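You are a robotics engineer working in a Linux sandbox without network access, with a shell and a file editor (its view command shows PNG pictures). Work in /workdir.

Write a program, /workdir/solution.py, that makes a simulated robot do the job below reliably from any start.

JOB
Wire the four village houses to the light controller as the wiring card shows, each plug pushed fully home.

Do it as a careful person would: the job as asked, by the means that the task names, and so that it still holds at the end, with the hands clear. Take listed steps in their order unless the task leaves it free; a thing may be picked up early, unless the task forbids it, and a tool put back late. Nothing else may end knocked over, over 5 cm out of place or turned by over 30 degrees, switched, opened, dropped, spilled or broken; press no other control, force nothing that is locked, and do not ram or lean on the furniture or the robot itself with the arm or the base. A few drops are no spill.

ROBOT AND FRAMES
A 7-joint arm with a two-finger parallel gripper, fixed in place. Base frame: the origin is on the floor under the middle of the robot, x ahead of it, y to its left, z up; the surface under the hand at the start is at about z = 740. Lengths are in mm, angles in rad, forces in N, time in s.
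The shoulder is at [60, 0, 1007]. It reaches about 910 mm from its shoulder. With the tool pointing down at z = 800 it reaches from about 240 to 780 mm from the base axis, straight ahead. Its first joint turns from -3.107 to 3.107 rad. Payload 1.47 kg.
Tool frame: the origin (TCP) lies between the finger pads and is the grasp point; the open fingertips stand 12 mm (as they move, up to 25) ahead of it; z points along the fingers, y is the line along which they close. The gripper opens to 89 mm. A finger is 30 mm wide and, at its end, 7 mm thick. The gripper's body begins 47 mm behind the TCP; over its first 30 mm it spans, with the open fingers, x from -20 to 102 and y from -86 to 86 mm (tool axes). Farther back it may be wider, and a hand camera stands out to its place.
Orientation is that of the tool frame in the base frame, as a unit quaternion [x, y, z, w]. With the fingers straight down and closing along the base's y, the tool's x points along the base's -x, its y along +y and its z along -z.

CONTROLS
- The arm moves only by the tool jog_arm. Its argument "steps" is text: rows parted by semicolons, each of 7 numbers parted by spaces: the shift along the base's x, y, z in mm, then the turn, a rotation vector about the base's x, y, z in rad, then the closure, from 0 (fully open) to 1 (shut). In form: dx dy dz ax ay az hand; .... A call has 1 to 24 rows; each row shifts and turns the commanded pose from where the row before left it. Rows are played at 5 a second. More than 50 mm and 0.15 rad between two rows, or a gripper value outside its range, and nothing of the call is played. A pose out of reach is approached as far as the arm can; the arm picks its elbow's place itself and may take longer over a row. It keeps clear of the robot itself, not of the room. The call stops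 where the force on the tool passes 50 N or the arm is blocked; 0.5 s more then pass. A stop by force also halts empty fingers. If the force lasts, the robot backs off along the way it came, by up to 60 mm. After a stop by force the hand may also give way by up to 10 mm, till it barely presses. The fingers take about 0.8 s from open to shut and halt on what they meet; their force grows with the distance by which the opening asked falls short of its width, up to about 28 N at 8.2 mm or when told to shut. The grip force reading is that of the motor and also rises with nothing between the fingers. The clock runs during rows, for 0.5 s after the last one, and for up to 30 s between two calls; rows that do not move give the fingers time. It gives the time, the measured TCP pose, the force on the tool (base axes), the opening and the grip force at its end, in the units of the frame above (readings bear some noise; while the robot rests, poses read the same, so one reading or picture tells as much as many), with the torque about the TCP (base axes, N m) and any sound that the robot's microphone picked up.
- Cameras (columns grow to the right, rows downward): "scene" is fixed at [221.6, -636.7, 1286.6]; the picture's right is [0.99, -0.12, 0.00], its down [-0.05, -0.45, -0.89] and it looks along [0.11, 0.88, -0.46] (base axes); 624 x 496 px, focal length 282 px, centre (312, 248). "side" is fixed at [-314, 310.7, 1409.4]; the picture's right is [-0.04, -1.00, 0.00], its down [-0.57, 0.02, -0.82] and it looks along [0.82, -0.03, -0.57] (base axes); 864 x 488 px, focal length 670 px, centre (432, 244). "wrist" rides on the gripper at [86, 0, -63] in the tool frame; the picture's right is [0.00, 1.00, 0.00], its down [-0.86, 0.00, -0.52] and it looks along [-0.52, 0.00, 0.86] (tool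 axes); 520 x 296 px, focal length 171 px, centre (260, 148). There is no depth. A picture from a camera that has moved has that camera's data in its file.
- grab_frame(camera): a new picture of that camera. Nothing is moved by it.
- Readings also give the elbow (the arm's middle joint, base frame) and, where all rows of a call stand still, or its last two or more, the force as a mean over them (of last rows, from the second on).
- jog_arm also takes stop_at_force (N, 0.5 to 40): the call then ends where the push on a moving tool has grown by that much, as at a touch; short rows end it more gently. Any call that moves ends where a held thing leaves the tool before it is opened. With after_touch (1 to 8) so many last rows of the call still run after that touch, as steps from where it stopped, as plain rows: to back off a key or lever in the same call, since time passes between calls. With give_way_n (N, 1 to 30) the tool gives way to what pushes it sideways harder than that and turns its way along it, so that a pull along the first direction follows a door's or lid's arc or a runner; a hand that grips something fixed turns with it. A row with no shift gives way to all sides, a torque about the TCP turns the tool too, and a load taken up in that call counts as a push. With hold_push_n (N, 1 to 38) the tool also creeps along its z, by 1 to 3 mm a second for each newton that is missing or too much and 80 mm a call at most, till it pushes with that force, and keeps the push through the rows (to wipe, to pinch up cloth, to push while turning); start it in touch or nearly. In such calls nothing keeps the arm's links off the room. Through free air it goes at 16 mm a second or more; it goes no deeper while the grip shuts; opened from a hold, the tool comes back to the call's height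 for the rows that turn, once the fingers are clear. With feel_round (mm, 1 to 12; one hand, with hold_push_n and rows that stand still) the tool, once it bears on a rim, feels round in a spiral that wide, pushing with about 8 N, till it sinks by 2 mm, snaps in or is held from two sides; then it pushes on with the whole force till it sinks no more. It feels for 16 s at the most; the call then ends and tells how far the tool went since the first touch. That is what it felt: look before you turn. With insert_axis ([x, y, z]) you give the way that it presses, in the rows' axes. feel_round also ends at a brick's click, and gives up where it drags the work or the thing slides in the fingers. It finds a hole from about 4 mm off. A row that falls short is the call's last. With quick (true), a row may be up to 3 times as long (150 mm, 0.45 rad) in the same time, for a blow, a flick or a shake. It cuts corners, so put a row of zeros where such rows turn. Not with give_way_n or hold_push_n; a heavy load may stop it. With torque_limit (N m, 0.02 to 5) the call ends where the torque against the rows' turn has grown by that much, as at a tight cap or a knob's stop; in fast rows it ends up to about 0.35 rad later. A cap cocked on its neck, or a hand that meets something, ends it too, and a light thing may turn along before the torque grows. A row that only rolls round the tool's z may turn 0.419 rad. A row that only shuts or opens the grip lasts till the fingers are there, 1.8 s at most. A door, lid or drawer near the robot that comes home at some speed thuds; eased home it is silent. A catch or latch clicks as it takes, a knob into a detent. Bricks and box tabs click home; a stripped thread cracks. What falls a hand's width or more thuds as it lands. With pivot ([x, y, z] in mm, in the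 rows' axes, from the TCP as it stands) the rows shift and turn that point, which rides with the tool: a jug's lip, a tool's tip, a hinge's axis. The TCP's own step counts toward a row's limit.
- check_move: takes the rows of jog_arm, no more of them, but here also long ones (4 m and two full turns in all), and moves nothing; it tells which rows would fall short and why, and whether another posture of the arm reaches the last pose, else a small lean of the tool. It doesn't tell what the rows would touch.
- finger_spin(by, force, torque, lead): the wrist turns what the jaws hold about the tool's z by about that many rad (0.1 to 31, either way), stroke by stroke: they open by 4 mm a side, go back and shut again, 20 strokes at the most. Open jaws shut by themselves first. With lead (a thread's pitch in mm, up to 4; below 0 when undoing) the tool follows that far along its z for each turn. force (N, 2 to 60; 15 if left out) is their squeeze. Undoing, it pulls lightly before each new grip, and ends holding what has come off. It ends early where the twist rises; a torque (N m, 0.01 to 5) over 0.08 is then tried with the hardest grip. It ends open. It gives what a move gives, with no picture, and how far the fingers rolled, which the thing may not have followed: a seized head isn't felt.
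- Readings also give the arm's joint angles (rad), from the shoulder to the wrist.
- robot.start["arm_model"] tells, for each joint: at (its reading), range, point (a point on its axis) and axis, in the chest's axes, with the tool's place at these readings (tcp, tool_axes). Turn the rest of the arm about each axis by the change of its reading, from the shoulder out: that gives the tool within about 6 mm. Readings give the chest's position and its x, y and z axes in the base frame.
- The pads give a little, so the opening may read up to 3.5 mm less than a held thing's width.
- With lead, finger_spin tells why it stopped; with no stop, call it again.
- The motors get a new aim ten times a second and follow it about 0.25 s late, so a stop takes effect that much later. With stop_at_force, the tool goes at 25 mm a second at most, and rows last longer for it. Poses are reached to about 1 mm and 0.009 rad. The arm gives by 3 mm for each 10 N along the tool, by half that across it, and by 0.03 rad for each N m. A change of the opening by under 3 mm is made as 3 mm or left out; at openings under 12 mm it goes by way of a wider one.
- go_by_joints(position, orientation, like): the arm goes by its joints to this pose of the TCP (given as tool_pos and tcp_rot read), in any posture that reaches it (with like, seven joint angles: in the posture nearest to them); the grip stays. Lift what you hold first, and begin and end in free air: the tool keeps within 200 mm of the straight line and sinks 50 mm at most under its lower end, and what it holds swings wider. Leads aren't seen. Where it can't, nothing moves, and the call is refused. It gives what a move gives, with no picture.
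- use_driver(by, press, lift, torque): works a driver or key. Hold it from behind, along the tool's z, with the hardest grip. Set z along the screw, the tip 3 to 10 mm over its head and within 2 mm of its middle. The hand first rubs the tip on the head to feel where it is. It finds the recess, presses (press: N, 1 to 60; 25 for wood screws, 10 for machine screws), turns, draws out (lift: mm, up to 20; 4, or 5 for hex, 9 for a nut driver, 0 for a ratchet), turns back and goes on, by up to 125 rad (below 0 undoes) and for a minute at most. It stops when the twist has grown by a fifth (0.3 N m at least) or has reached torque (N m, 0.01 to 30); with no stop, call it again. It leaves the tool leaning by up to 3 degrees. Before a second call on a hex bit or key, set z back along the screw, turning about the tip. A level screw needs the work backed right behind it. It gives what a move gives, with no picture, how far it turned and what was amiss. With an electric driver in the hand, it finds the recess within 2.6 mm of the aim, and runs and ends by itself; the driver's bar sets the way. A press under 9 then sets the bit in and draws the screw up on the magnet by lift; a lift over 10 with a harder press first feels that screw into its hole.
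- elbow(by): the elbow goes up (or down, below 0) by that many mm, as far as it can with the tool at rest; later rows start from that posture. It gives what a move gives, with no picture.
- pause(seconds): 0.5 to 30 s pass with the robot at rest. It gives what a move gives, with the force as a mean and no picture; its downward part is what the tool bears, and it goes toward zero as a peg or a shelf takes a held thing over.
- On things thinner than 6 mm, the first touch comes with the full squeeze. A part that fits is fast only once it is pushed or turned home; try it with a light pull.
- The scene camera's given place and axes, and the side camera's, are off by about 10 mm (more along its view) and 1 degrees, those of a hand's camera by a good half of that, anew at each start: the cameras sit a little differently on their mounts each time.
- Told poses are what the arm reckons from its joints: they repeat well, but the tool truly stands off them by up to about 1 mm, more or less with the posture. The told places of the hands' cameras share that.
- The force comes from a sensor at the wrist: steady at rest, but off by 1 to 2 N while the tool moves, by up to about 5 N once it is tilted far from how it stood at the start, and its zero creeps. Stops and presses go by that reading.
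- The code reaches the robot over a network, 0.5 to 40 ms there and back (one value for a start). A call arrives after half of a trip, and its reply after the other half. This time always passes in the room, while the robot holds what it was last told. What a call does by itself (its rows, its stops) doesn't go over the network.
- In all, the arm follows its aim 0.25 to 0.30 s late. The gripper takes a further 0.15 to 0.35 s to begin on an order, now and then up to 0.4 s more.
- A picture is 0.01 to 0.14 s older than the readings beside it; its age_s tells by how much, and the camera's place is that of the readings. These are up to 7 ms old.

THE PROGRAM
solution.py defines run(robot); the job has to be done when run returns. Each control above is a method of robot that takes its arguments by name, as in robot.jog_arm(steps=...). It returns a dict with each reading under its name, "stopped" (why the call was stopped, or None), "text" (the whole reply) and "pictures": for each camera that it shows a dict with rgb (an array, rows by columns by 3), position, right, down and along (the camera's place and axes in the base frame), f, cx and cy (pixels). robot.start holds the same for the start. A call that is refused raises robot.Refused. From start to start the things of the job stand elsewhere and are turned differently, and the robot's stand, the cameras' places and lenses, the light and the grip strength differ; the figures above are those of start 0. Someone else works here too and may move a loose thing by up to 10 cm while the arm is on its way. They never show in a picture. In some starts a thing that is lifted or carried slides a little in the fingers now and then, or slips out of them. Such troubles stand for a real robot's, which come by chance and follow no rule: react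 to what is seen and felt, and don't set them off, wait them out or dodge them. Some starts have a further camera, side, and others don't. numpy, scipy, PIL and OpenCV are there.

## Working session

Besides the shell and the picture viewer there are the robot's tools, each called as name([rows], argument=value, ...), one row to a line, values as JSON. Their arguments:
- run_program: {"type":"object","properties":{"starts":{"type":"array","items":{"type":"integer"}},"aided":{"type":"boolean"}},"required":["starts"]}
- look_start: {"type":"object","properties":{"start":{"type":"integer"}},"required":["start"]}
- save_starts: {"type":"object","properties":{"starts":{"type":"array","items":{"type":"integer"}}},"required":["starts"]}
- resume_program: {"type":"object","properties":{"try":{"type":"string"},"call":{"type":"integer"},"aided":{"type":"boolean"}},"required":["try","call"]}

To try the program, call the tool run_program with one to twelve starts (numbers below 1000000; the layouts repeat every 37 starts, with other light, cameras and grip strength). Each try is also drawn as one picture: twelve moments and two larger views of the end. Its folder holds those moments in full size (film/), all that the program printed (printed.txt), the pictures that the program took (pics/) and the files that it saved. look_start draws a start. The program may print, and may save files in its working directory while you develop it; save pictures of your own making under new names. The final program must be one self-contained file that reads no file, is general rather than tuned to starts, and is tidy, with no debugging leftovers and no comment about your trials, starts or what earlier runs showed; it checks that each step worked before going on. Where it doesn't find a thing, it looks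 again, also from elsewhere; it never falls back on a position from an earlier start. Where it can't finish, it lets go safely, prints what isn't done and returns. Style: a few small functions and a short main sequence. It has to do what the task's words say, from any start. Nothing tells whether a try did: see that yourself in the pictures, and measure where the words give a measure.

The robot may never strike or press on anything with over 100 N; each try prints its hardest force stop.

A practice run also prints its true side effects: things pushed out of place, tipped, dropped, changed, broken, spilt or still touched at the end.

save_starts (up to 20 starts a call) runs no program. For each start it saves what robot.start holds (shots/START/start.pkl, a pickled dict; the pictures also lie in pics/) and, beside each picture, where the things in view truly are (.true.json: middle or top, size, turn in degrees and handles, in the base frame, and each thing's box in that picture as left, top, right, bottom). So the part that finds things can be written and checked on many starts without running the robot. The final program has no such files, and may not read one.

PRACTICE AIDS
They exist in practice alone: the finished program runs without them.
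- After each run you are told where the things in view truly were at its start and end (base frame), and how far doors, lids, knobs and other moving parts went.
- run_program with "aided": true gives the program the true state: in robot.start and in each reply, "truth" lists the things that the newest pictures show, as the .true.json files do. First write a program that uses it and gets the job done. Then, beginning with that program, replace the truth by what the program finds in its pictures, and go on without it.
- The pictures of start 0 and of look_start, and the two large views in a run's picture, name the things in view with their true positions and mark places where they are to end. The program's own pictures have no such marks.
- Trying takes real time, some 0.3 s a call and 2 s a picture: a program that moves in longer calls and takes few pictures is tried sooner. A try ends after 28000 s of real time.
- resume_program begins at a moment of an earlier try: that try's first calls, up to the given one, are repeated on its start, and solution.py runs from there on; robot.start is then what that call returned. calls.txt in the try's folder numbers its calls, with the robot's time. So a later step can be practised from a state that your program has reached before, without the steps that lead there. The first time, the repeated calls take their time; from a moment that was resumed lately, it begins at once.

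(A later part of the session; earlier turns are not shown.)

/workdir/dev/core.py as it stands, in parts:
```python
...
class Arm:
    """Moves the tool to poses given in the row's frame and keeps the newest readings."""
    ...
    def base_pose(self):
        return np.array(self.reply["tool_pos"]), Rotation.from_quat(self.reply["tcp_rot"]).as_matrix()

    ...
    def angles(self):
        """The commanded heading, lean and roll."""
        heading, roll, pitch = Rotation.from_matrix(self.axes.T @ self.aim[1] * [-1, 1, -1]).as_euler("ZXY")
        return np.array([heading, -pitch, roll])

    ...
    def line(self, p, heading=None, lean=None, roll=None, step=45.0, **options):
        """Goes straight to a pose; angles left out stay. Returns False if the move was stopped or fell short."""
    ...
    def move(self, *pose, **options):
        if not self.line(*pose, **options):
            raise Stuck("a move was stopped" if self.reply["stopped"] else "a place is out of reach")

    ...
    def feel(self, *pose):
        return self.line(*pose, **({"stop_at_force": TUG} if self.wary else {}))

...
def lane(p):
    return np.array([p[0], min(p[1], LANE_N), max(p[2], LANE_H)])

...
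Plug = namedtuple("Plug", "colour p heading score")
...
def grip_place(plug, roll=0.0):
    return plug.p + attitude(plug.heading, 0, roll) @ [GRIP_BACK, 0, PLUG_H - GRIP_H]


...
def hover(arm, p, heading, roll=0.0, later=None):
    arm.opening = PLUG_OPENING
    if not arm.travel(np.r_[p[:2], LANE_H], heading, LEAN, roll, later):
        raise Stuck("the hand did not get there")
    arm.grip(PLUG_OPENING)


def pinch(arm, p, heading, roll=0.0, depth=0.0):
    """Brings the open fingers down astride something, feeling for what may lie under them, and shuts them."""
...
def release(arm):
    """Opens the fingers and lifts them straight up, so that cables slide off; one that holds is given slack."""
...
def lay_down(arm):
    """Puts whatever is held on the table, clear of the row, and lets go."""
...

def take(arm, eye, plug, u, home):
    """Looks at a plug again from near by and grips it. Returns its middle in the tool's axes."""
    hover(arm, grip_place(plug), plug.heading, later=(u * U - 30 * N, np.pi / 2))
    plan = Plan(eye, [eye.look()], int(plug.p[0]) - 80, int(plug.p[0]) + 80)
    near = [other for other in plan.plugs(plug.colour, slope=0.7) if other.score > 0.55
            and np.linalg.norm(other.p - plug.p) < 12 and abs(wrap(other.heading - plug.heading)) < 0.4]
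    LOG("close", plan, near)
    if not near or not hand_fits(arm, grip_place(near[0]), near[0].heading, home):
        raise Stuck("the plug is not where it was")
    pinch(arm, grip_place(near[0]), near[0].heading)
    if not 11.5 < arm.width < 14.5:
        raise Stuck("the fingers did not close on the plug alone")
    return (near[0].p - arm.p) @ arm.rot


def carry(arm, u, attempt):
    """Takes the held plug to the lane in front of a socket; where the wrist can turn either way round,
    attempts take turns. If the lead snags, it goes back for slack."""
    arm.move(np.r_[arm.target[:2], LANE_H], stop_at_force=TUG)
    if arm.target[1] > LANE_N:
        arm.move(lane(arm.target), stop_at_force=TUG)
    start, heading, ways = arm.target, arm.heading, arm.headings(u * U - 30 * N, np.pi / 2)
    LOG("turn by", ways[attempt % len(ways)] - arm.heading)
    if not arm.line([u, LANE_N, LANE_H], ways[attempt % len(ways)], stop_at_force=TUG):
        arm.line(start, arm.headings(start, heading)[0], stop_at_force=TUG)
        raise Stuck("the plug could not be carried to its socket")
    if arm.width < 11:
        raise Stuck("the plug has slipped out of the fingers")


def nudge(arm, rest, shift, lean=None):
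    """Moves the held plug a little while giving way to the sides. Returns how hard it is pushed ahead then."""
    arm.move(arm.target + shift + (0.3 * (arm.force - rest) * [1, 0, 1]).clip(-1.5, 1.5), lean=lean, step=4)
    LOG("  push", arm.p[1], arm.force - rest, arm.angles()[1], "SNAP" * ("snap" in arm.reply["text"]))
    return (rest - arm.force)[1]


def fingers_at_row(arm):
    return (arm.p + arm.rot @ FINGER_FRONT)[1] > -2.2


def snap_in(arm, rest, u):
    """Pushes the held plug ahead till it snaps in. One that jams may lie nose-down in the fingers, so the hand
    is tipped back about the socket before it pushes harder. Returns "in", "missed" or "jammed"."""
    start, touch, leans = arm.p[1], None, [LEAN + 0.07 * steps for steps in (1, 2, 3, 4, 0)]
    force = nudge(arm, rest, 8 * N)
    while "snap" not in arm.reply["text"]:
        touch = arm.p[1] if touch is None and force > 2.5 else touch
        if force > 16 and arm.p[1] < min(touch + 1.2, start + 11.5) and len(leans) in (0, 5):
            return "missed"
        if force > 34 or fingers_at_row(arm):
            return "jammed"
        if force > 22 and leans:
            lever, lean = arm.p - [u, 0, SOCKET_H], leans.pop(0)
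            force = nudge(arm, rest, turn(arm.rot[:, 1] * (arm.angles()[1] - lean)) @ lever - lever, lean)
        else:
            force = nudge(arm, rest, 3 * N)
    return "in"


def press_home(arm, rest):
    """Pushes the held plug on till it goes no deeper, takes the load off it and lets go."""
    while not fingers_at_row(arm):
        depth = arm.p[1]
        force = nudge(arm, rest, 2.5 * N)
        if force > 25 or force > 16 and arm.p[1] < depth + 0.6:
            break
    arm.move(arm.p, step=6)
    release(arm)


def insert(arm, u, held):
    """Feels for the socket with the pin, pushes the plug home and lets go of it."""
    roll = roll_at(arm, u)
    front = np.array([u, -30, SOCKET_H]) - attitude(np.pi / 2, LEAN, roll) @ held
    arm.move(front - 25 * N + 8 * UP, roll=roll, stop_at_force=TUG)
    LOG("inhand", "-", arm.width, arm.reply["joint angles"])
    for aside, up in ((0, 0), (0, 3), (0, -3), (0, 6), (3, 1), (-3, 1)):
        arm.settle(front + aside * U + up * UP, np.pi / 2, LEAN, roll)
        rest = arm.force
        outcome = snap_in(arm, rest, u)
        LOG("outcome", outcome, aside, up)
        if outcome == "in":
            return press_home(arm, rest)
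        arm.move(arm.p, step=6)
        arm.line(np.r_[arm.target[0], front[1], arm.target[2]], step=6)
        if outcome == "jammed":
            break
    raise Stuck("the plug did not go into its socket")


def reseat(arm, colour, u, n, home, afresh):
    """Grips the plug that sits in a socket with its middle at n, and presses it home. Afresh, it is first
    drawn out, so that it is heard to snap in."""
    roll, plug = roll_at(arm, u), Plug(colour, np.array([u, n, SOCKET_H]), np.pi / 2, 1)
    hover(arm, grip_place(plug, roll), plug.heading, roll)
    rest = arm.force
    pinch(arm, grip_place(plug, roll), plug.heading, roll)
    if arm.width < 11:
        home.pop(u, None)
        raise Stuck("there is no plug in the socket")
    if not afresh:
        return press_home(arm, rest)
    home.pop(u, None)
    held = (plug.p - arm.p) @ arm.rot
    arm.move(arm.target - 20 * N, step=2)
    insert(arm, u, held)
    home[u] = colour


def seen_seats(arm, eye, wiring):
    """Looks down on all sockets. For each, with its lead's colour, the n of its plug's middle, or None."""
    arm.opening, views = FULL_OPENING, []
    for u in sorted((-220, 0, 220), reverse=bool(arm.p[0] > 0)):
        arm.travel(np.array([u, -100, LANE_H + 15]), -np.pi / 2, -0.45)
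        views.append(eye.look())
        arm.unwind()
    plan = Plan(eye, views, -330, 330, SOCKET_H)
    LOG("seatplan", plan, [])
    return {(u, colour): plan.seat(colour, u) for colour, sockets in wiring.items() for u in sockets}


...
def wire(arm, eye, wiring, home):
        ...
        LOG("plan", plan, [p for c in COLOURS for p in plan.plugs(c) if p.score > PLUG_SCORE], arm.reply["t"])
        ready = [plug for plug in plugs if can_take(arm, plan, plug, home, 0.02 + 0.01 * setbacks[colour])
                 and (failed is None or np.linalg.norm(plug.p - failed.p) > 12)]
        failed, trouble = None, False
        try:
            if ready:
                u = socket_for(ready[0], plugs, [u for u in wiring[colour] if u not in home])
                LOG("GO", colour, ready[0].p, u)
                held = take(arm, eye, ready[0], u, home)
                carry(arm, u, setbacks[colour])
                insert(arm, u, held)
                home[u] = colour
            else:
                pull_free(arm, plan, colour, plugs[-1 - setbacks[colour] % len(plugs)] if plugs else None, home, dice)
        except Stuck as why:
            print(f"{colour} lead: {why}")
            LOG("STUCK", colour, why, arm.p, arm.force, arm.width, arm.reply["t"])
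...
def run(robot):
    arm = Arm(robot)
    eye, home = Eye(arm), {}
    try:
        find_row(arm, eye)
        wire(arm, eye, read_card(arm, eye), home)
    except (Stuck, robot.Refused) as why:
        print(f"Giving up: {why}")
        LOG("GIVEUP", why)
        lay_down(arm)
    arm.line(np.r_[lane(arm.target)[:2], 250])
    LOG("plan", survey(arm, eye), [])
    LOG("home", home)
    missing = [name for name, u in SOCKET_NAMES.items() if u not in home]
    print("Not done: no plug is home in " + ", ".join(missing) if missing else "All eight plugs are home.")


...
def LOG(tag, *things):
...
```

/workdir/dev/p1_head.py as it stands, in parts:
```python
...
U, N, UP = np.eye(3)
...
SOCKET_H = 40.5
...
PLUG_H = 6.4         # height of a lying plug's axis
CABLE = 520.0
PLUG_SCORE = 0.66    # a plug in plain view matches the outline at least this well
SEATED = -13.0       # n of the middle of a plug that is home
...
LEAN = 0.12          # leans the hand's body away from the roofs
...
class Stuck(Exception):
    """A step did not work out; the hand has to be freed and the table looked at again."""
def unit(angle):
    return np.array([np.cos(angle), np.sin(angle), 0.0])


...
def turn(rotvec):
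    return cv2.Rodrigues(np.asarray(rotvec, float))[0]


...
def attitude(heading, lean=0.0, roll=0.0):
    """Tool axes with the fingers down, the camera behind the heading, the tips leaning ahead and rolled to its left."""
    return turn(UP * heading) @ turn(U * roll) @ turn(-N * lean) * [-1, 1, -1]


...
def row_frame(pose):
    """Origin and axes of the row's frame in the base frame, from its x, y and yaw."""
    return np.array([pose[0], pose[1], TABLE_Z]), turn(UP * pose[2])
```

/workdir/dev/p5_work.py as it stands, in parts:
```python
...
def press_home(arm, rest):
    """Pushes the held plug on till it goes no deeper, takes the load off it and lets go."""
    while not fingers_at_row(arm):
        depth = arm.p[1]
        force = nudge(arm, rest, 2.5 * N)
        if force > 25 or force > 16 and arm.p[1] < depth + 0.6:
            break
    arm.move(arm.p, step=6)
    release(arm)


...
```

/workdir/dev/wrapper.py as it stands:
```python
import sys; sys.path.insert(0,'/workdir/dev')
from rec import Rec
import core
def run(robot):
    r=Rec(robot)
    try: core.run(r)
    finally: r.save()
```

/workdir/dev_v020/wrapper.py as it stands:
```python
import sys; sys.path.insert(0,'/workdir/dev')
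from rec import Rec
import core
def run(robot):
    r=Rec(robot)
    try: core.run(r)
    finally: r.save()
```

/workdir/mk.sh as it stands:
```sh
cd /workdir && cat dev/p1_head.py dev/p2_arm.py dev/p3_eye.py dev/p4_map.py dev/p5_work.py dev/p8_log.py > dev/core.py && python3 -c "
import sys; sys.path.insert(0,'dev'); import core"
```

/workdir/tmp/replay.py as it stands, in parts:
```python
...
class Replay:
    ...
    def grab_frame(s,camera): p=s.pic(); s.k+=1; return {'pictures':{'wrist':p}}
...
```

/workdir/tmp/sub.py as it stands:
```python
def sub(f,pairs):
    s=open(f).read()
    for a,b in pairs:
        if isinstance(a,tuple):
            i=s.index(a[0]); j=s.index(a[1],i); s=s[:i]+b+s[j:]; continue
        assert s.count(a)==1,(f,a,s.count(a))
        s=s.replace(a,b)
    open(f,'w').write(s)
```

```bash
cd /workdir && cat > tmp/e2.py <<'E'
import sys; sys.path.insert(0,'tmp')
from sub import sub
sub('dev/p1_head.py',[("CABLE = 520.0\n","PIN = 20.0           # from a plug's middle to the tip of its pin\nCABLE = 520.0\n")])
sub('dev/p5_work.py',[
('def take(arm, eye, plug, u, home):\n    """Looks at a plug again from near by and grips it. Returns its middle in the tool\'s axes."""',
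 'def pin_in_hand(arm, plug):\n    """The tip of a just gripped plug\'s pin in the tool\'s axes."""\n    return (plug.p + PIN * unit(plug.heading) - arm.p) @ arm.rot\n\n\n'
 'def take(arm, eye, plug, u, home):\n    """Looks at a plug again from near by and grips it. Returns where its pin is in the hand."""'),
("    return (near[0].p - arm.p) @ arm.rot\n","    return pin_in_hand(arm, near[0])\n"),
(("def snap_in(","def press_home("),'''def snap_in(arm, rest, pin):
    """Pushes the held plug ahead till it snaps in. One that jams may lie nose-down in the fingers, so the hand
    is tipped back about the pin before it pushes harder. Returns "in", "missed" or "jammed"."""
    touch, leans = None, [LEAN + 0.07 * steps for steps in (1, 2, 3, 4, 0)]
    force = nudge(arm, rest, 8 * N)
    while "snap" not in arm.reply["text"]:
        lever = arm.rot @ pin
        depth = (arm.p + lever)[1]
        if touch is None and force > 2.5:
            touch = depth
        if force > 16 and depth < min(touch + 1.2, 1.5):
            return "missed"
        if force > 32 or fingers_at_row(arm):
            return "jammed"
        if force > 22 and leans:
            lean = leans.pop(0)
            force = nudge(arm, rest, lever - turn(arm.rot[:, 1] * (arm.angles()[1] - lean)) @ lever, lean)
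        else:
            force = nudge(arm, rest, 3 * N)
    return "in"


'''),
("def insert(arm, u, held):","def insert(arm, u, pin):"),
("np.array([u, -30, SOCKET_H]) - attitude(np.pi / 2, LEAN, roll) @ held","np.array([u, -10, SOCKET_H]) - attitude(np.pi / 2, LEAN, roll) @ pin"),
("outcome = snap_in(arm, rest, u)","outcome = snap_in(arm, rest, pin)"),
(("    if arm.width < 11:\n        home.pop(u, None)","def seen_seats("),'''    home.pop(u, None)
    if arm.width < 11:
        raise Stuck("there is no plug in the socket")
    if afresh:
        pin = pin_in_hand(arm, plug)
        arm.move(arm.target - 20 * N, step=2)
        insert(arm, u, pin)
    else:
        press_home(arm, rest)
    home[u] = colour


'''),
("                held = take(arm","                pin = take(arm"),
("insert(arm, u, held)\n","insert(arm, u, pin)\n"),
("    arm.line(np.r_[lane(arm.target)[:2], 250])","    arm.feel(np.r_[lane(arm.target)[:2], 250])"),
])
E
python3 tmp/e2.py && sh mk.sh && grep -n "held\b" dev/core.py | cut -c1-140; sed -n '/^def insert/,/^def reseat/p' dev/core.py
cat > dev/x5.py <<'E'
import numpy as np, core
from core import *
def probe(robot):
    """From a moment with a plug in front of its socket: the new insertion, then a half drawn plug, then the checks."""
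    arm=Arm(robot); p=arm.base_pose()[0]
    yaw,u,colour=(-np.pi/4,-69,'red') if p[1]>200 else (-np.pi/2,-23,'white')
    axes=turn(UP*yaw); o=p+axes@[-u,41,0]; arm.origin,arm.axes=row_frame([o[0],o[1],yaw]); arm.opening=0
    def show(tag):
        r=robot.grab_frame(camera='wrist'); T=r['truth']; T=T['things'] if isinstance(T,dict) else T
        for t in T:
            if t['name']==colour+' plug': LOG('TRUE',tag,(np.array(t['centre'])-arm.origin)@arm.axes,t['tilt'])
    show('start'); home={}
    try: insert(arm,u,(np.array([u,-10,SOCKET_H])-arm.p)@arm.rot); home[u]=colour
    except Stuck as e: LOG('STUCK',e); lay_down(arm); show('failed'); return
    show('inserted')
    for pull,afresh in ((7.5,False),(8.5,True)):
        g=grip_place(Plug(colour,np.array([u,SEATED,SOCKET_H]),np.pi/2,1)); hover(arm,g,np.pi/2); pinch(arm,g,np.pi/2)
        n0=arm.p[1]
        while arm.p[1]>n0-(2.5 if afresh else 1.2): arm.move(arm.target-0.7*N)
        n=SEATED+arm.p[1]-n0; arm.move(arm.p); release(arm); show('pulled')
        reseat(arm,colour,u,(n if afresh else SEATED)-1,home,afresh); show('reseated')
E
sed -i 's/x4/x5/g' solution.py
```

```text
5:A heading is the direction in the (u, n) plane in which a held plug's pin points.
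41:GRIP_BACK = 11.0     # the TCP stands this far behind a held plug's middle
687:    """Puts whatever is held on the table, clear of the row, and lets go."""
719:    """Takes the held plug to the lane in front of a socket; where the wrist can turn either way round,
734:    """Moves the held plug a little while giving way to the sides. Returns how hard it is pushed ahead then."""
745:    """Pushes the held plug ahead till it snaps in. One that jams may lie nose-down in the fingers, so the hand
767:    """Pushes the held plug on till it goes no deeper, takes the load off it and lets go."""
def insert(arm, u, pin):
    """Feels for the socket with the pin, pushes the plug home and lets go of it."""
    roll = roll_at(arm, u)
    front = np.array([u, -10, SOCKET_H]) - attitude(np.pi / 2, LEAN, roll) @ pin
    arm.move(front - 25 * N + 8 * UP, roll=roll, stop_at_force=TUG)
    LOG("inhand", "-", arm.width, arm.reply["joint angles"])
    for aside, up in ((0, 0), (0, 3), (0, -3), (0, 6), (3, 1), (-3, 1)):
        arm.settle(front + aside * U + up * UP, np.pi / 2, LEAN, roll)
        rest = arm.force
        outcome = snap_in(arm, rest, pin)
        LOG("outcome", outcome, aside, up)
        if outcome == "in":
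            return press_home(arm, rest)
        arm.move(arm.p, step=6)
        arm.line(np.r_[arm.target[0], front[1], arm.target[2]], step=6)
        if outcome == "jammed":
            break
    raise Stuck("the plug did not go into its socket")


def reseat(arm, colour, u, n, home, afresh):
```

resume_program(try="021_start108", call=115, aided=true)

```text
start 108: the program ran to its end; ended at 326 s after 114 calls; force stops 0; side effects: none; picture: runs/025_start108/film.png
truly, at the start (base frame, mm): white lead middle [310.0, 448.0, 743.0]; white plug middle [408.0, 331.0, 746.0], turned 52.0 degrees; white plug middle [437.0, 364.0, 746.0], turned 45.0 degrees; green lead middle [570.0, 64.0, 742.0]; green plug middle [453.0, 162.0, 746.0], turned 42.0 degrees; green plug middle [485.0, 192.0, 746.0], turned 42.0 degrees; red lead middle [341.0, 488.0, 743.0]; red plug middle [471.0, 410.0, 746.0], turned 66.0 degrees; red plug middle [490.0, 449.0, 746.0], turned 67.0 degrees; blue lead middle [693.0, 181.0, 742.0]; blue plug middle [589.0, 280.0, 746.0], turned 54.0 degrees; blue plug middle [615.0, 315.0, 746.0], turned 54.0 degrees
truly, at the end (base frame, mm): white lead middle [317.0, 426.0, 742.0]; white plug middle [395.0, 297.0, 746.0], turned 42.0 degrees; white plug middle [442.0, 331.0, 747.0], turned 42.0 degrees; green lead middle [570.0, 64.0, 742.0]; green plug middle [453.0, 162.0, 746.0], turned 42.0 degrees; green plug middle [485.0, 192.0, 746.0], turned 42.0 degrees; red lead middle [499.0, 363.0, 758.0]; red plug middle [650.0, 307.0, 780.0], turned 135.0 degrees; red plug middle [486.0, 471.0, 780.0], turned -49.0 degrees; blue lead middle [694.0, 183.0, 742.0]; blue plug middle [600.0, 293.0, 746.0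], turned 48.0 degrees; blue plug middle [615.0, 315.0, 746.0], turned 54.0 degrees; wiring card middle [741.0, 611.0, 917.0], turned -39.0 degrees
```

```bash
cd /workdir && cut -c1-150 runs/025_start108/log.txt
```

```text
TRUE start [162.2 -14.   40. ] 90
TRUE start [-69.  -31.7  44. ] 78
inhand - 14.00 [1.225, 0.538, -0.421, 1.878, 0.328, 0.668, 2.985]
  push -33.01 [-0.1 -0.1 -0.1] 0.12 
  push -30.75 [ 0.6 -3.   1.1] 0.12 
  push -30.68 [  0.8 -10.9   4.3] 0.12 
  push -30.53 [  0.4 -15.3   5. ] 0.12 
  push -28.48 [  0.5 -18.5   5.1] 0.12 
  push -28.27 [  0.4 -25.    6.4] 0.12 
  push -29.26 [  0.1 -20.2   2.6] 0.19 
  push -28.27 [  0.1 -26.5   4.4] 0.19 
  push -28.48 [  0.5 -22.    1.8] 0.26 
  push -25.73 [  0.3 -20.1  -0.3] 0.26 SNAP
outcome in 0 0
  push -25.44 [  0.4 -26.4   2.2] 0.26 
TRUE inserted [162.2 -14.   40. ] 90
TRUE inserted [-69.  -14.7  41. ] 87
gripped 14.00 [ 0.2 -0.2 -0.2] [ 0.1 -0.   0.3] 27.90
TRUE pulled [162.2 -14.   40. ] 90
TRUE pulled [-69.7 -16.8  41. ] 87
gripped 14.00 [0.3 0.1 0.7] [-0.7 -0.6  0. ] 28.00
  push -24.81 [-0.9 -6.3  2.3] 0.12 
  push -24.67 [ -0.1 -12.    3.5] 0.12 
  push -23.18 [ -0.1 -14.3   3.6] 0.12 
  push -22.26 [ -0.3 -17.8   2.5] 0.12 
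  push -21.77 [ -0.  -22.3   4.4] 0.12 
TRUE reseated [162.2 -14.   40. ] 90
TRUE reseated [-69.7 -14.   40. ] 89
gripped 14.00 [ 0.4 -0.   0.1] [ 0.1 -0.2  0.1] 28.30
TRUE pulled [162.2 -14.   40. ] 90
TRUE pulled [-69.  -17.5  40. ] 89
gripped 13.60 [ 0.1 -0.5  0.2] [ 0.4 -0.5  0. ] 27.60
inhand - 13.60 [1.491, 0.642, -0.735, 1.848, 0.602, 0.756, 2.806]
  push -34.35 [-0.4 -2.8  1.3] 0.12 
  push -32.66 [-1.  -5.8  2. ] 0.12 
  push -31.74 [-0.6 -8.6  2.4] 0.12 
  push -30.18 [ -0.6 -13.    3.5] 0.12 
  push -28.84 [ -0.3 -14.4   1.1] 0.12 
  push -25.23 [ -0.3 -14.    1.5] 0.12 SNAP
outcome in 0 0
  push -25.02 [ -0.8 -18.4   2.5] 0.12 
TRUE reseated [162.2 -14.   40. ] 90
TRUE reseated [-69.7 -14.   40. ] 91
```

```bash
cd /workdir && python3 - <<'E'
import sys; sys.path.insert(0,'tmp')
from sub import sub
sub('dev/p5_work.py',[("nudge(arm, rest, 2.5 * N)","nudge(arm, rest, 2 * N)"),("force > 25 or force > 16 and arm.p[1] < depth + 0.6","force > 25 or force > 19 and arm.p[1] < depth + 0.5")])
E
sh mk.sh && cp dev/wrapper.py solution.py
```

```text
(no output)
```

run_program(starts=[140,177,184,182,148,180,179,181,183,149,161,159])

```text
start 140: the program ran to its end; ended at 2845 s after 1172 calls; force stops 0; side effects: none; picture: runs/026_start140/film.png
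truly, at the start (base frame, mm): white lead middle [-47.0, 302.0, 742.0]; white plug middle [100.0, 260.0, 746.0], turned 82.0 degrees; white plug middle [106.0, 303.0, 746.0], turned 82.0 degrees; green lead middle [552.0, 297.0, 742.0]; green plug middle [399.0, 294.0, 746.0], turned 83.0 degrees; green plug middle [404.0, 338.0, 746.0], turned 83.0 degrees; red lead middle [97.0, 449.0, 742.0]; red plug middle [222.0, 377.0, 746.0], turned 53.0 degrees; red plug middle [249.0, 412.0, 746.0], turned 52.0 degrees; blue lead middle [447.0, 461.0, 742.0]; blue plug middle [296.0, 480.0, 746.0], turned 75.0 degrees; blue plug middle [307.0, 523.0, 746.0], turned 75.0 degrees
truly, at the end (base frame, mm): white lead middle [102.0, 494.0, 753.0]; white plug middle [207.0, 527.0, 780.0], turned -180.0 degrees; white plug middle [-48.0, 527.0, 780.0], turned 0.0 degrees; green lead middle [193.0, 463.0, 777.0]; green plug middle [299.0, 527.0, 780.0], turned -1.0 degrees; green plug middle [67.0, 526.0, 779.0], turned -3.0 degrees; red lead middle [259.0, 435.0, 768.0]; red plug middle [393.0, 527.0, 780.0], turned -180.0 degrees; red plug middle [161.0, 527.0, 780.0], turned -179.0 degrees; blue lead middle [379.0, 391.0, 753.0]; blue plug middle [253.0, 526.0, 779.0], turned -1.0 degrees; blue plug middle [508.0, 527.0, 780.0], turned -1.0 degrees; scrap tray middle [-460.0, 450.0, 760.0], turned 0.0 degrees
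green lead: a place is out of reach
green lead: a place is out of reach
green lead: a place is out of reach
green lead: something lies under the fingers
green lead: a place is out of reach
green lead: something lies under the fingers
green lead: a move was stopped
green lead: the plug is not where it was
green lead: a move was stopped
green lead: the hand did not get there
green lead: something lies under the fingers
green lead: the hand did not get there
green lead: something lies under the fingers
green lead: something lies under the fingers
green lead: something lies under the fingers
green lead: something lies under the fingers
green lead: a move was stopped
white lead: the hand did not get there
green lead: the hand did not get there
blue lead: something lies under the fingers
All eight plugs are home.
real s 3932 calls 1172

start 177: the program ran to its end; ended at 1171 s after 605 calls; force stops 0; side effects: none; picture: runs/026_start177/film.png
truly, at the start (base frame, mm): white lead middle [-47.0, 302.0, 742.0]; white plug middle [100.0, 260.0, 746.0], turned 82.0 degrees; white plug middle [106.0, 303.0, 746.0], turned 82.0 degrees; green lead middle [552.0, 297.0, 742.0]; green plug middle [399.0, 294.0, 746.0], turned 83.0 degrees; green plug middle [404.0, 338.0, 746.0], turned 83.0 degrees; red lead middle [97.0, 449.0, 742.0]; red plug middle [222.0, 377.0, 746.0], turned 53.0 degrees; red plug middle [249.0, 412.0, 746.0], turned 52.0 degrees; blue lead middle [447.0, 461.0, 742.0]; blue plug middle [296.0, 480.0, 746.0], turned 75.0 degrees; blue plug middle [307.0, 523.0, 746.0], turned 75.0 degrees
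truly, at the end (base frame, mm): white lead middle [100.0, 494.0, 754.0]; white plug middle [207.0, 526.0, 781.0], turned 180.0 degrees; white plug middle [-48.0, 527.0, 780.0], turned 0.0 degrees; green lead middle [204.0, 415.0, 765.0]; green plug middle [67.0, 526.0, 780.0], turned -179.0 degrees; green plug middle [299.0, 527.0, 780.0], turned 179.0 degrees; red lead middle [281.0, 412.0, 757.0]; red plug middle [393.0, 526.0, 781.0], turned 179.0 degrees; red plug middle [161.0, 527.0, 780.0], turned -180.0 degrees; blue lead middle [381.0, 392.0, 753.0]; blue plug middle [253.0, 527.0, 780.0], turned 0.0 degrees; blue plug middle [508.0, 527.0, 780.0], turned 0.0 degrees; scrap tray middle [-460.0, 450.0, 760.0], turned 0.0 degrees
green lead: a place is out of reach
green lead: the hand did not get there
red lead: the hand did not get there
white lead: the hand did not get there
All eight plugs are home.
real s 1824 calls 605

start 184: the program ran to its end; ended at 1490 s after 756 calls; force stops 0; side effects: none; picture: runs/026_start184/film.png
truly, at the start (base frame, mm): white lead middle [282.0, 110.0, 742.0]; white plug middle [319.0, -38.0, 746.0], turned 22.0 degrees; white plug middle [360.0, -21.0, 746.0], turned 22.0 degrees; green lead middle [381.0, -407.0, 742.0]; green plug middle [336.0, -261.0, 746.0], turned 9.0 degrees; green plug middle [379.0, -254.0, 746.0], turned 9.0 degrees; red lead middle [485.0, 75.0, 742.0]; red plug middle [458.0, -67.0, 746.0], turned -19.0 degrees; red plug middle [500.0, -81.0, 746.0], turned -19.0 degrees; blue lead middle [453.0, -269.0, 742.0]; blue plug middle [359.0, -149.0, 746.0], turned 30.0 degrees; blue plug middle [397.0, -127.0, 746.0], turned 29.0 degrees; wiring card middle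 [799.0, -22.0, 917.0], turned -87.0 degrees
truly, at the end (base frame, mm): white lead middle [391.0, 72.0, 757.0]; white plug middle [527.0, -57.0, 780.0], turned 90.0 degrees; white plug middle [527.0, 198.0, 780.0], turned 90.0 degrees; green lead middle [444.0, -84.0, 770.0]; green plug middle [527.0, 83.0, 779.0], turned -84.0 degrees; green plug middle [527.0, -149.0, 780.0], turned -90.0 degrees; red lead middle [448.0, -194.0, 765.0]; red plug middle [527.0, -243.0, 780.0], turned 90.0 degrees; red plug middle [527.0, -11.0, 780.0], turned 90.0 degrees; blue lead middle [405.0, -199.0, 763.0]; blue plug middle [527.0, -103.0, 780.0], turned -90.0 degrees; blue plug middle [527.0, -358.0, 780.0], turned -91.0 degrees; thin candle middle [405.0, -795.0, 783.0], turned 180.0 degrees; pyramid turntable middle [510.0, -810.0, 830.0], turned 180.0 degrees; thin candle middle [405.0, -857.0, 783.0], turned 180.0 degrees
blue lead: a move was stopped
green lead: a move was stopped
All eight plugs are home.
real s 2329 calls 756

start 182: the program ran to its end; ended at 1049 s after 599 calls; force stops 0; side effects: none; picture: runs/026_start182/film.png
truly, at the start (base frame, mm): white lead middle [310.0, 448.0, 743.0]; white plug middle [408.0, 331.0, 746.0], turned 52.0 degrees; white plug middle [437.0, 364.0, 746.0], turned 45.0 degrees; green lead middle [570.0, 64.0, 742.0]; green plug middle [453.0, 162.0, 746.0], turned 42.0 degrees; green plug middle [485.0, 192.0, 746.0], turned 42.0 degrees; red lead middle [341.0, 488.0, 743.0]; red plug middle [471.0, 410.0, 746.0], turned 66.0 degrees; red plug middle [490.0, 449.0, 746.0], turned 67.0 degrees; blue lead middle [693.0, 181.0, 742.0]; blue plug middle [589.0, 280.0, 746.0], turned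 54.0 degrees; blue plug middle [615.0, 315.0, 746.0], turned 54.0 degrees
truly, at the end (base frame, mm): white lead middle [394.0, 483.0, 758.0]; white plug middle [519.0, 438.0, 780.0], turned 135.0 degrees; white plug middle [338.0, 619.0, 780.0], turned 135.0 degrees; green lead middle [406.0, 355.0, 755.0]; green plug middle [420.0, 537.0, 780.0], turned -45.0 degrees; green plug middle [584.0, 373.0, 779.0], turned -46.0 degrees; red lead middle [481.0, 409.0, 758.0]; red plug middle [650.0, 307.0, 780.0], turned 136.0 degrees; red plug middle [486.0, 471.0, 780.0], turned 138.0 degrees; blue lead middle [560.0, 256.0, 765.0]; blue plug middle [551.0, 406.0, 780.0], turned -45.0 degrees; blue plug middle [731.0, 226.0, 780.0], turned -45.0 degrees; thin candle middle [955.0, -170.0, 783.0], turned -135.0 degrees; pyramid turntable middle [1039.0, -106.0, 830.0], turned -135.0 degrees; thin candle middle [998.0, -213.0, 783.0], turned -135.0 degrees
red lead: something lies under the fingers
All eight plugs are home.
real s 1706 calls 599

start 148: the program ran to its end; ended at 1125 s after 632 calls; force stops 0; side effects: none; picture: runs/026_start148/film.png
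truly, at the start (base frame, mm): white lead middle [332.0, 421.0, 742.0]; white plug middle [427.0, 300.0, 746.0], turned 46.0 degrees; white plug middle [457.0, 333.0, 746.0], turned 46.0 degrees; green lead middle [553.0, 145.0, 742.0]; green plug middle [401.0, 156.0, 746.0], turned 78.0 degrees; green plug middle [410.0, 199.0, 746.0], turned 78.0 degrees; red lead middle [252.0, 569.0, 742.0]; red plug middle [374.0, 475.0, 746.0], turned 49.0 degrees; red plug middle [377.0, 490.0, 746.0], turned 57.0 degrees; blue lead middle [643.0, 189.0, 743.0]; blue plug middle [498.0, 228.0, 746.0], turned 71.0 degrees; blue plug middle [512.0, 270.0, 746.0], turned 71.0 degrees
truly, at the end (base frame, mm): white lead middle [311.0, 430.0, 767.0]; white plug middle [483.0, 403.0, 780.0], turned 136.0 degrees; white plug middle [303.0, 583.0, 780.0], turned -45.0 degrees; green lead middle [372.0, 318.0, 754.0]; green plug middle [384.0, 502.0, 780.0], turned -45.0 degrees; green plug middle [548.0, 338.0, 780.0], turned -45.0 degrees; red lead middle [486.0, 345.0, 755.0]; red plug middle [615.0, 271.0, 780.0], turned 135.0 degrees; red plug middle [451.0, 435.0, 780.0], turned 135.0 degrees; blue lead middle [601.0, 211.0, 760.0]; blue plug middle [516.0, 370.0, 780.0], turned -45.0 degrees; blue plug middle [696.0, 190.0, 780.0], turned -45.0 degrees; thin candle middle [919.0, -205.0, 783.0], turned -135.0 degrees; pyramid turntable middle [1004.0, -141.0, 830.0], turned -135.0 degrees; thin candle middle [963.0, -249.0, 783.0], turned -135.0 degrees
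white lead: a move was stopped
All eight plugs are home.
real s 1736 calls 632

start 180: the program ran to its end; ended at 1220 s after 652 calls; force stops 0; side effects: none; picture: runs/026_start180/film.png
truly, at the start (base frame, mm): white lead middle [386.0, 338.0, 742.0]; white plug middle [480.0, 218.0, 746.0], turned 45.0 degrees; white plug middle [511.0, 250.0, 746.0], turned 45.0 degrees; green lead middle [619.0, -72.0, 742.0]; green plug middle [507.0, 32.0, 746.0], turned 39.0 degrees; green plug middle [541.0, 60.0, 746.0], turned 39.0 degrees; red lead middle [345.0, 448.0, 742.0]; red plug middle [455.0, 342.0, 746.0], turned 54.0 degrees; red plug middle [480.0, 378.0, 746.0], turned 54.0 degrees; blue lead middle [742.0, 81.0, 742.0]; blue plug middle [624.0, 163.0, 746.0], turned 64.0 degrees; blue plug middle [643.0, 202.0, 746.0], turned 64.0 degrees
truly, at the end (base frame, mm): white lead middle [447.0, 409.0, 761.0]; white plug middle [374.0, 513.0, 780.0], turned 137.0 degrees; white plug middle [554.0, 332.0, 780.0], turned 135.0 degrees; green lead middle [429.0, 276.0, 758.0]; green plug middle [455.0, 431.0, 780.0], turned -45.0 degrees; green plug middle [619.0, 267.0, 780.0], turned -45.0 degrees; red lead middle [538.0, 214.0, 755.0]; red plug middle [686.0, 201.0, 780.0], turned 135.0 degrees; red plug middle [521.0, 365.0, 780.0], turned -48.0 degrees; blue lead middle [584.0, 117.0, 753.0]; blue plug middle [587.0, 300.0, 780.0], turned -46.0 degrees; blue plug middle [767.0, 119.0, 780.0], turned -46.0 degrees
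white lead: a move was stopped
All eight plugs are home.
real s 2137 calls 652

start 179: the program ran to its end; ended at 1350 s after 710 calls; force stops 0; side effects: none; picture: runs/026_start179/film.png
truly, at the start (base frame, mm): white lead middle [364.0, 291.0, 742.0]; white plug middle [378.0, 138.0, 746.0], turned 13.0 degrees; white plug middle [420.0, 148.0, 746.0], turned 13.0 degrees; green lead middle [638.0, -50.0, 742.0]; green plug middle [490.0, -12.0, 746.0], turned 67.0 degrees; green plug middle [507.0, 29.0, 746.0], turned 67.0 degrees; red lead middle [381.0, 409.0, 742.0]; red plug middle [445.0, 280.0, 746.0], turned 19.0 degrees; red plug middle [486.0, 294.0, 746.0], turned 19.0 degrees; blue lead middle [671.0, 112.0, 742.0]; blue plug middle [548.0, 180.0, 746.0], turned 72.0 degrees; blue plug middle [561.0, 222.0, 746.0], turned 72.0 degrees
truly, at the end (base frame, mm): white lead middle [383.0, 360.0, 758.0]; white plug middle [519.0, 297.0, 780.0], turned 134.0 degrees; white plug middle [338.0, 477.0, 781.0], turned 142.0 degrees; green lead middle [388.0, 275.0, 763.0]; green plug middle [420.0, 396.0, 780.0], turned -45.0 degrees; green plug middle [584.0, 232.0, 780.0], turned -45.0 degrees; red lead middle [510.0, 172.0, 755.0]; red plug middle [650.0, 165.0, 780.0], turned 135.0 degrees; red plug middle [486.0, 329.0, 780.0], turned 135.0 degrees; blue lead middle [564.0, 145.0, 775.0]; blue plug middle [551.0, 264.0, 780.0], turned -45.0 degrees; blue plug middle [732.0, 84.0, 780.0], turned -46.0 degrees; thin candle middle [955.0, -311.0, 783.0], turned -135.0 degrees; pyramid turntable middle [1039.0, -247.0, 830.0], turned -135.0 degrees
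white lead: a move was stopped
white lead: a move was stopped
All eight plugs are home.
real s 2162 calls 710

start 181: the program ran to its end; ended at 1364 s after 698 calls; force stops 0; side effects: none; picture: runs/026_start181/film.png
truly, at the start (base frame, mm): white lead middle [219.0, 298.0, 742.0]; white plug middle [329.0, 193.0, 746.0], turned 55.0 degrees; white plug middle [355.0, 229.0, 746.0], turned 55.0 degrees; green lead middle [541.0, 60.0, 742.0]; green plug middle [400.0, 119.0, 746.0], turned 59.0 degrees; green plug middle [422.0, 156.0, 746.0], turned 59.0 degrees; red lead middle [174.0, 542.0, 742.0]; red plug middle [320.0, 499.0, 746.0], turned 82.0 degrees; red plug middle [327.0, 542.0, 746.0], turned 82.0 degrees; blue lead middle [641.0, 119.0, 742.0]; blue plug middle [532.0, 226.0, 746.0], turned 37.0 degrees; blue plug middle [567.0, 253.0, 746.0], turned 37.0 degrees
truly, at the end (base frame, mm): white lead middle [325.0, 460.0, 756.0]; white plug middle [483.0, 403.0, 780.0], turned 135.0 degrees; white plug middle [303.0, 583.0, 780.0], turned 135.0 degrees; green lead middle [369.0, 323.0, 753.0]; green plug middle [384.0, 502.0, 780.0], turned -45.0 degrees; green plug middle [548.0, 338.0, 780.0], turned -45.0 degrees; red lead middle [450.0, 268.0, 752.0]; red plug middle [615.0, 271.0, 781.0], turned 131.0 degrees; red plug middle [451.0, 435.0, 779.0], turned -50.0 degrees; blue lead middle [524.0, 194.0, 759.0]; blue plug middle [516.0, 370.0, 780.0], turned -45.0 degrees; blue plug middle [696.0, 190.0, 780.0], turned 133.0 degrees; scrap tray middle [-43.0, 820.0, 760.0], turned -45.0 degrees
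white lead: the hand did not get there
red lead: a place is out of reach
red lead: a move was stopped
All eight plugs are home.
real s 2052 calls 698

start 183: the program ran to its end; ended at 1828 s after 855 calls; force stops 0; side effects: none; picture: runs/026_start183/film.png
truly, at the start (base frame, mm): white lead middle [190.0, 315.0, 742.0]; white plug middle [303.0, 213.0, 746.0], turned 56.0 degrees; white plug middle [328.0, 249.0, 746.0], turned 56.0 degrees; green lead middle [555.0, 120.0, 744.0]; green plug middle [398.0, 129.0, 746.0], turned 81.0 degrees; green plug middle [415.0, 171.0, 746.0], turned 84.0 degrees; red lead middle [330.0, 415.0, 742.0]; red plug middle [431.0, 312.0, 746.0], turned 37.0 degrees; red plug middle [467.0, 338.0, 746.0], turned 37.0 degrees; blue lead middle [589.0, 126.0, 743.0]; blue plug middle [478.0, 230.0, 746.0], turned 39.0 degrees; blue plug middle [512.0, 259.0, 746.0], turned 43.0 degrees
truly, at the end (base frame, mm): white lead middle [333.0, 290.0, 755.0]; white plug middle [519.0, 297.0, 780.0], turned 135.0 degrees; white plug middle [338.0, 477.0, 780.0], turned 136.0 degrees; green lead middle [413.0, 220.0, 757.0]; green plug middle [584.0, 232.0, 780.0], turned -45.0 degrees; green plug middle [420.0, 396.0, 780.0], turned -45.0 degrees; red lead middle [483.0, 154.0, 757.0]; red plug middle [650.0, 165.0, 780.0], turned 136.0 degrees; red plug middle [486.0, 329.0, 780.0], turned 135.0 degrees; blue lead middle [578.0, 98.0, 759.0]; blue plug middle [551.0, 264.0, 779.0], turned -46.0 degrees; blue plug middle [732.0, 84.0, 780.0], turned 135.0 degrees; scrap tray middle [-7.0, 714.0, 760.0], turned -45.0 degrees
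blue lead: something lies under the fingers
blue lead: something lies under the fingers
green lead: a move was stopped
blue lead: a move was stopped
All eight plugs are home.
real s 2867 calls 855

start 149: the program ran to its end; ended at 1100 s after 616 calls; force stops 0; side effects: none; picture: runs/026_start149/film.png
truly, at the start (base frame, mm): white lead middle [238.0, 424.0, 742.0]; white plug middle [333.0, 304.0, 746.0], turned 47.0 degrees; white plug middle [363.0, 336.0, 746.0], turned 47.0 degrees; green lead middle [685.0, 101.0, 742.0]; green plug middle [534.0, 128.0, 746.0], turned 72.0 degrees; green plug middle [548.0, 170.0, 746.0], turned 72.0 degrees; red lead middle [366.0, 542.0, 742.0]; red plug middle [443.0, 421.0, 746.0], turned 22.0 degrees; red plug middle [483.0, 438.0, 746.0], turned 22.0 degrees; blue lead middle [713.0, 205.0, 742.0]; blue plug middle [580.0, 255.0, 746.0], turned 77.0 degrees; blue plug middle [589.0, 298.0, 746.0], turned 77.0 degrees
truly, at the end (base frame, mm): white lead middle [372.0, 396.0, 756.0]; white plug middle [554.0, 403.0, 780.0], turned 135.0 degrees; white plug middle [374.0, 583.0, 780.0], turned 135.0 degrees; green lead middle [438.0, 323.0, 755.0]; green plug middle [455.0, 502.0, 780.0], turned -45.0 degrees; green plug middle [619.0, 338.0, 779.0], turned -46.0 degrees; red lead middle [561.0, 265.0, 756.0]; red plug middle [686.0, 271.0, 780.0], turned 135.0 degrees; red plug middle [521.0, 435.0, 780.0], turned -45.0 degrees; blue lead middle [613.0, 209.0, 755.0]; blue plug middle [587.0, 370.0, 780.0], turned -45.0 degrees; blue plug middle [767.0, 190.0, 780.0], turned -45.0 degrees; thin candle middle [990.0, -205.0, 783.0], turned -135.0 degrees; pyramid turntable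 middle [1075.0, -141.0, 830.0], turned -135.0 degrees
All eight plugs are home.
real s 1803 calls 616

start 161: the program ran to its end; ended at 1013 s after 594 calls; force stops 0; side effects: none; picture: runs/026_start161/film.png
truly, at the start (base frame, mm): white lead middle [290.0, 484.0, 742.0]; white plug middle [331.0, 337.0, 746.0], turned 24.0 degrees; white plug middle [371.0, 355.0, 746.0], turned 24.0 degrees; green lead middle [574.0, 190.0, 742.0]; green plug middle [420.0, 197.0, 746.0], turned 73.0 degrees; green plug middle [431.0, 240.0, 746.0], turned 76.0 degrees; red lead middle [414.0, 490.0, 742.0]; red plug middle [455.0, 353.0, 746.0], turned 9.0 degrees; red plug middle [499.0, 360.0, 746.0], turned 9.0 degrees; blue lead middle [590.0, 87.0, 743.0]; blue plug middle [504.0, 210.0, 750.0], turned 22.0 degrees; blue plug middle [541.0, 235.0, 747.0], turned 28.0 degrees
truly, at the end (base frame, mm): white lead middle [446.0, 382.0, 760.0]; white plug middle [588.0, 365.0, 781.0], turned 135.0 degrees; white plug middle [409.0, 548.0, 780.0], turned 135.0 degrees; green lead middle [473.0, 289.0, 757.0]; green plug middle [490.0, 467.0, 780.0], turned -46.0 degrees; green plug middle [654.0, 303.0, 780.0], turned -45.0 degrees; red lead middle [610.0, 289.0, 756.0]; red plug middle [721.0, 236.0, 780.0], turned 134.0 degrees; red plug middle [557.0, 399.0, 781.0], turned 137.0 degrees; blue lead middle [717.0, 196.0, 760.0]; blue plug middle [622.0, 335.0, 780.0], turned -45.0 degrees; blue plug middle [802.0, 155.0, 780.0], turned 135.0 degrees
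white lead: the plug did not go into its socket
All eight plugs are home.
real s 1802 calls 594

start 159: the program ran to its end; ended at 1261 s after 680 calls; force stops 0; side effects: none; picture: runs/026_start159/film.png
truly, at the start (base frame, mm): white lead middle [242.0, 447.0, 743.0]; white plug middle [318.0, 314.0, 746.0], turned 38.0 degrees; white plug middle [343.0, 334.0, 747.0], turned 39.0 degrees; green lead middle [599.0, 52.0, 742.0]; green plug middle [463.0, 123.0, 746.0], turned 54.0 degrees; green plug middle [489.0, 158.0, 746.0], turned 54.0 degrees; red lead middle [355.0, 408.0, 743.0]; red plug middle [495.0, 348.0, 746.0], turned 71.0 degrees; red plug middle [507.0, 390.0, 746.0], turned 74.0 degrees; blue lead middle [641.0, 179.0, 742.0]; blue plug middle [573.0, 315.0, 746.0], turned 18.0 degrees; blue plug middle [615.0, 329.0, 746.0], turned 18.0 degrees
truly, at the end (base frame, mm): white lead middle [395.0, 458.0, 769.0]; white plug middle [554.0, 403.0, 780.0], turned 135.0 degrees; white plug middle [374.0, 583.0, 780.0], turned 132.0 degrees; green lead middle [432.0, 334.0, 752.0]; green plug middle [455.0, 502.0, 780.0], turned -46.0 degrees; green plug middle [619.0, 338.0, 779.0], turned -46.0 degrees; red lead middle [498.0, 351.0, 767.0]; red plug middle [686.0, 271.0, 780.0], turned 135.0 degrees; red plug middle [522.0, 435.0, 780.0], turned 135.0 degrees; blue lead middle [601.0, 188.0, 757.0]; blue plug middle [587.0, 370.0, 780.0], turned -45.0 degrees; blue plug middle [767.0, 190.0, 780.0], turned 133.0 degrees; thin candle middle [990.0, -205.0, 783.0], turned -135.0 degrees; pyramid turntable middle [1075.0, -141.0, 830.0], turned -135.0 degrees
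white lead: a move was stopped
white lead: a move was stopped
All eight plugs are home.
real s 2106 calls 680
```

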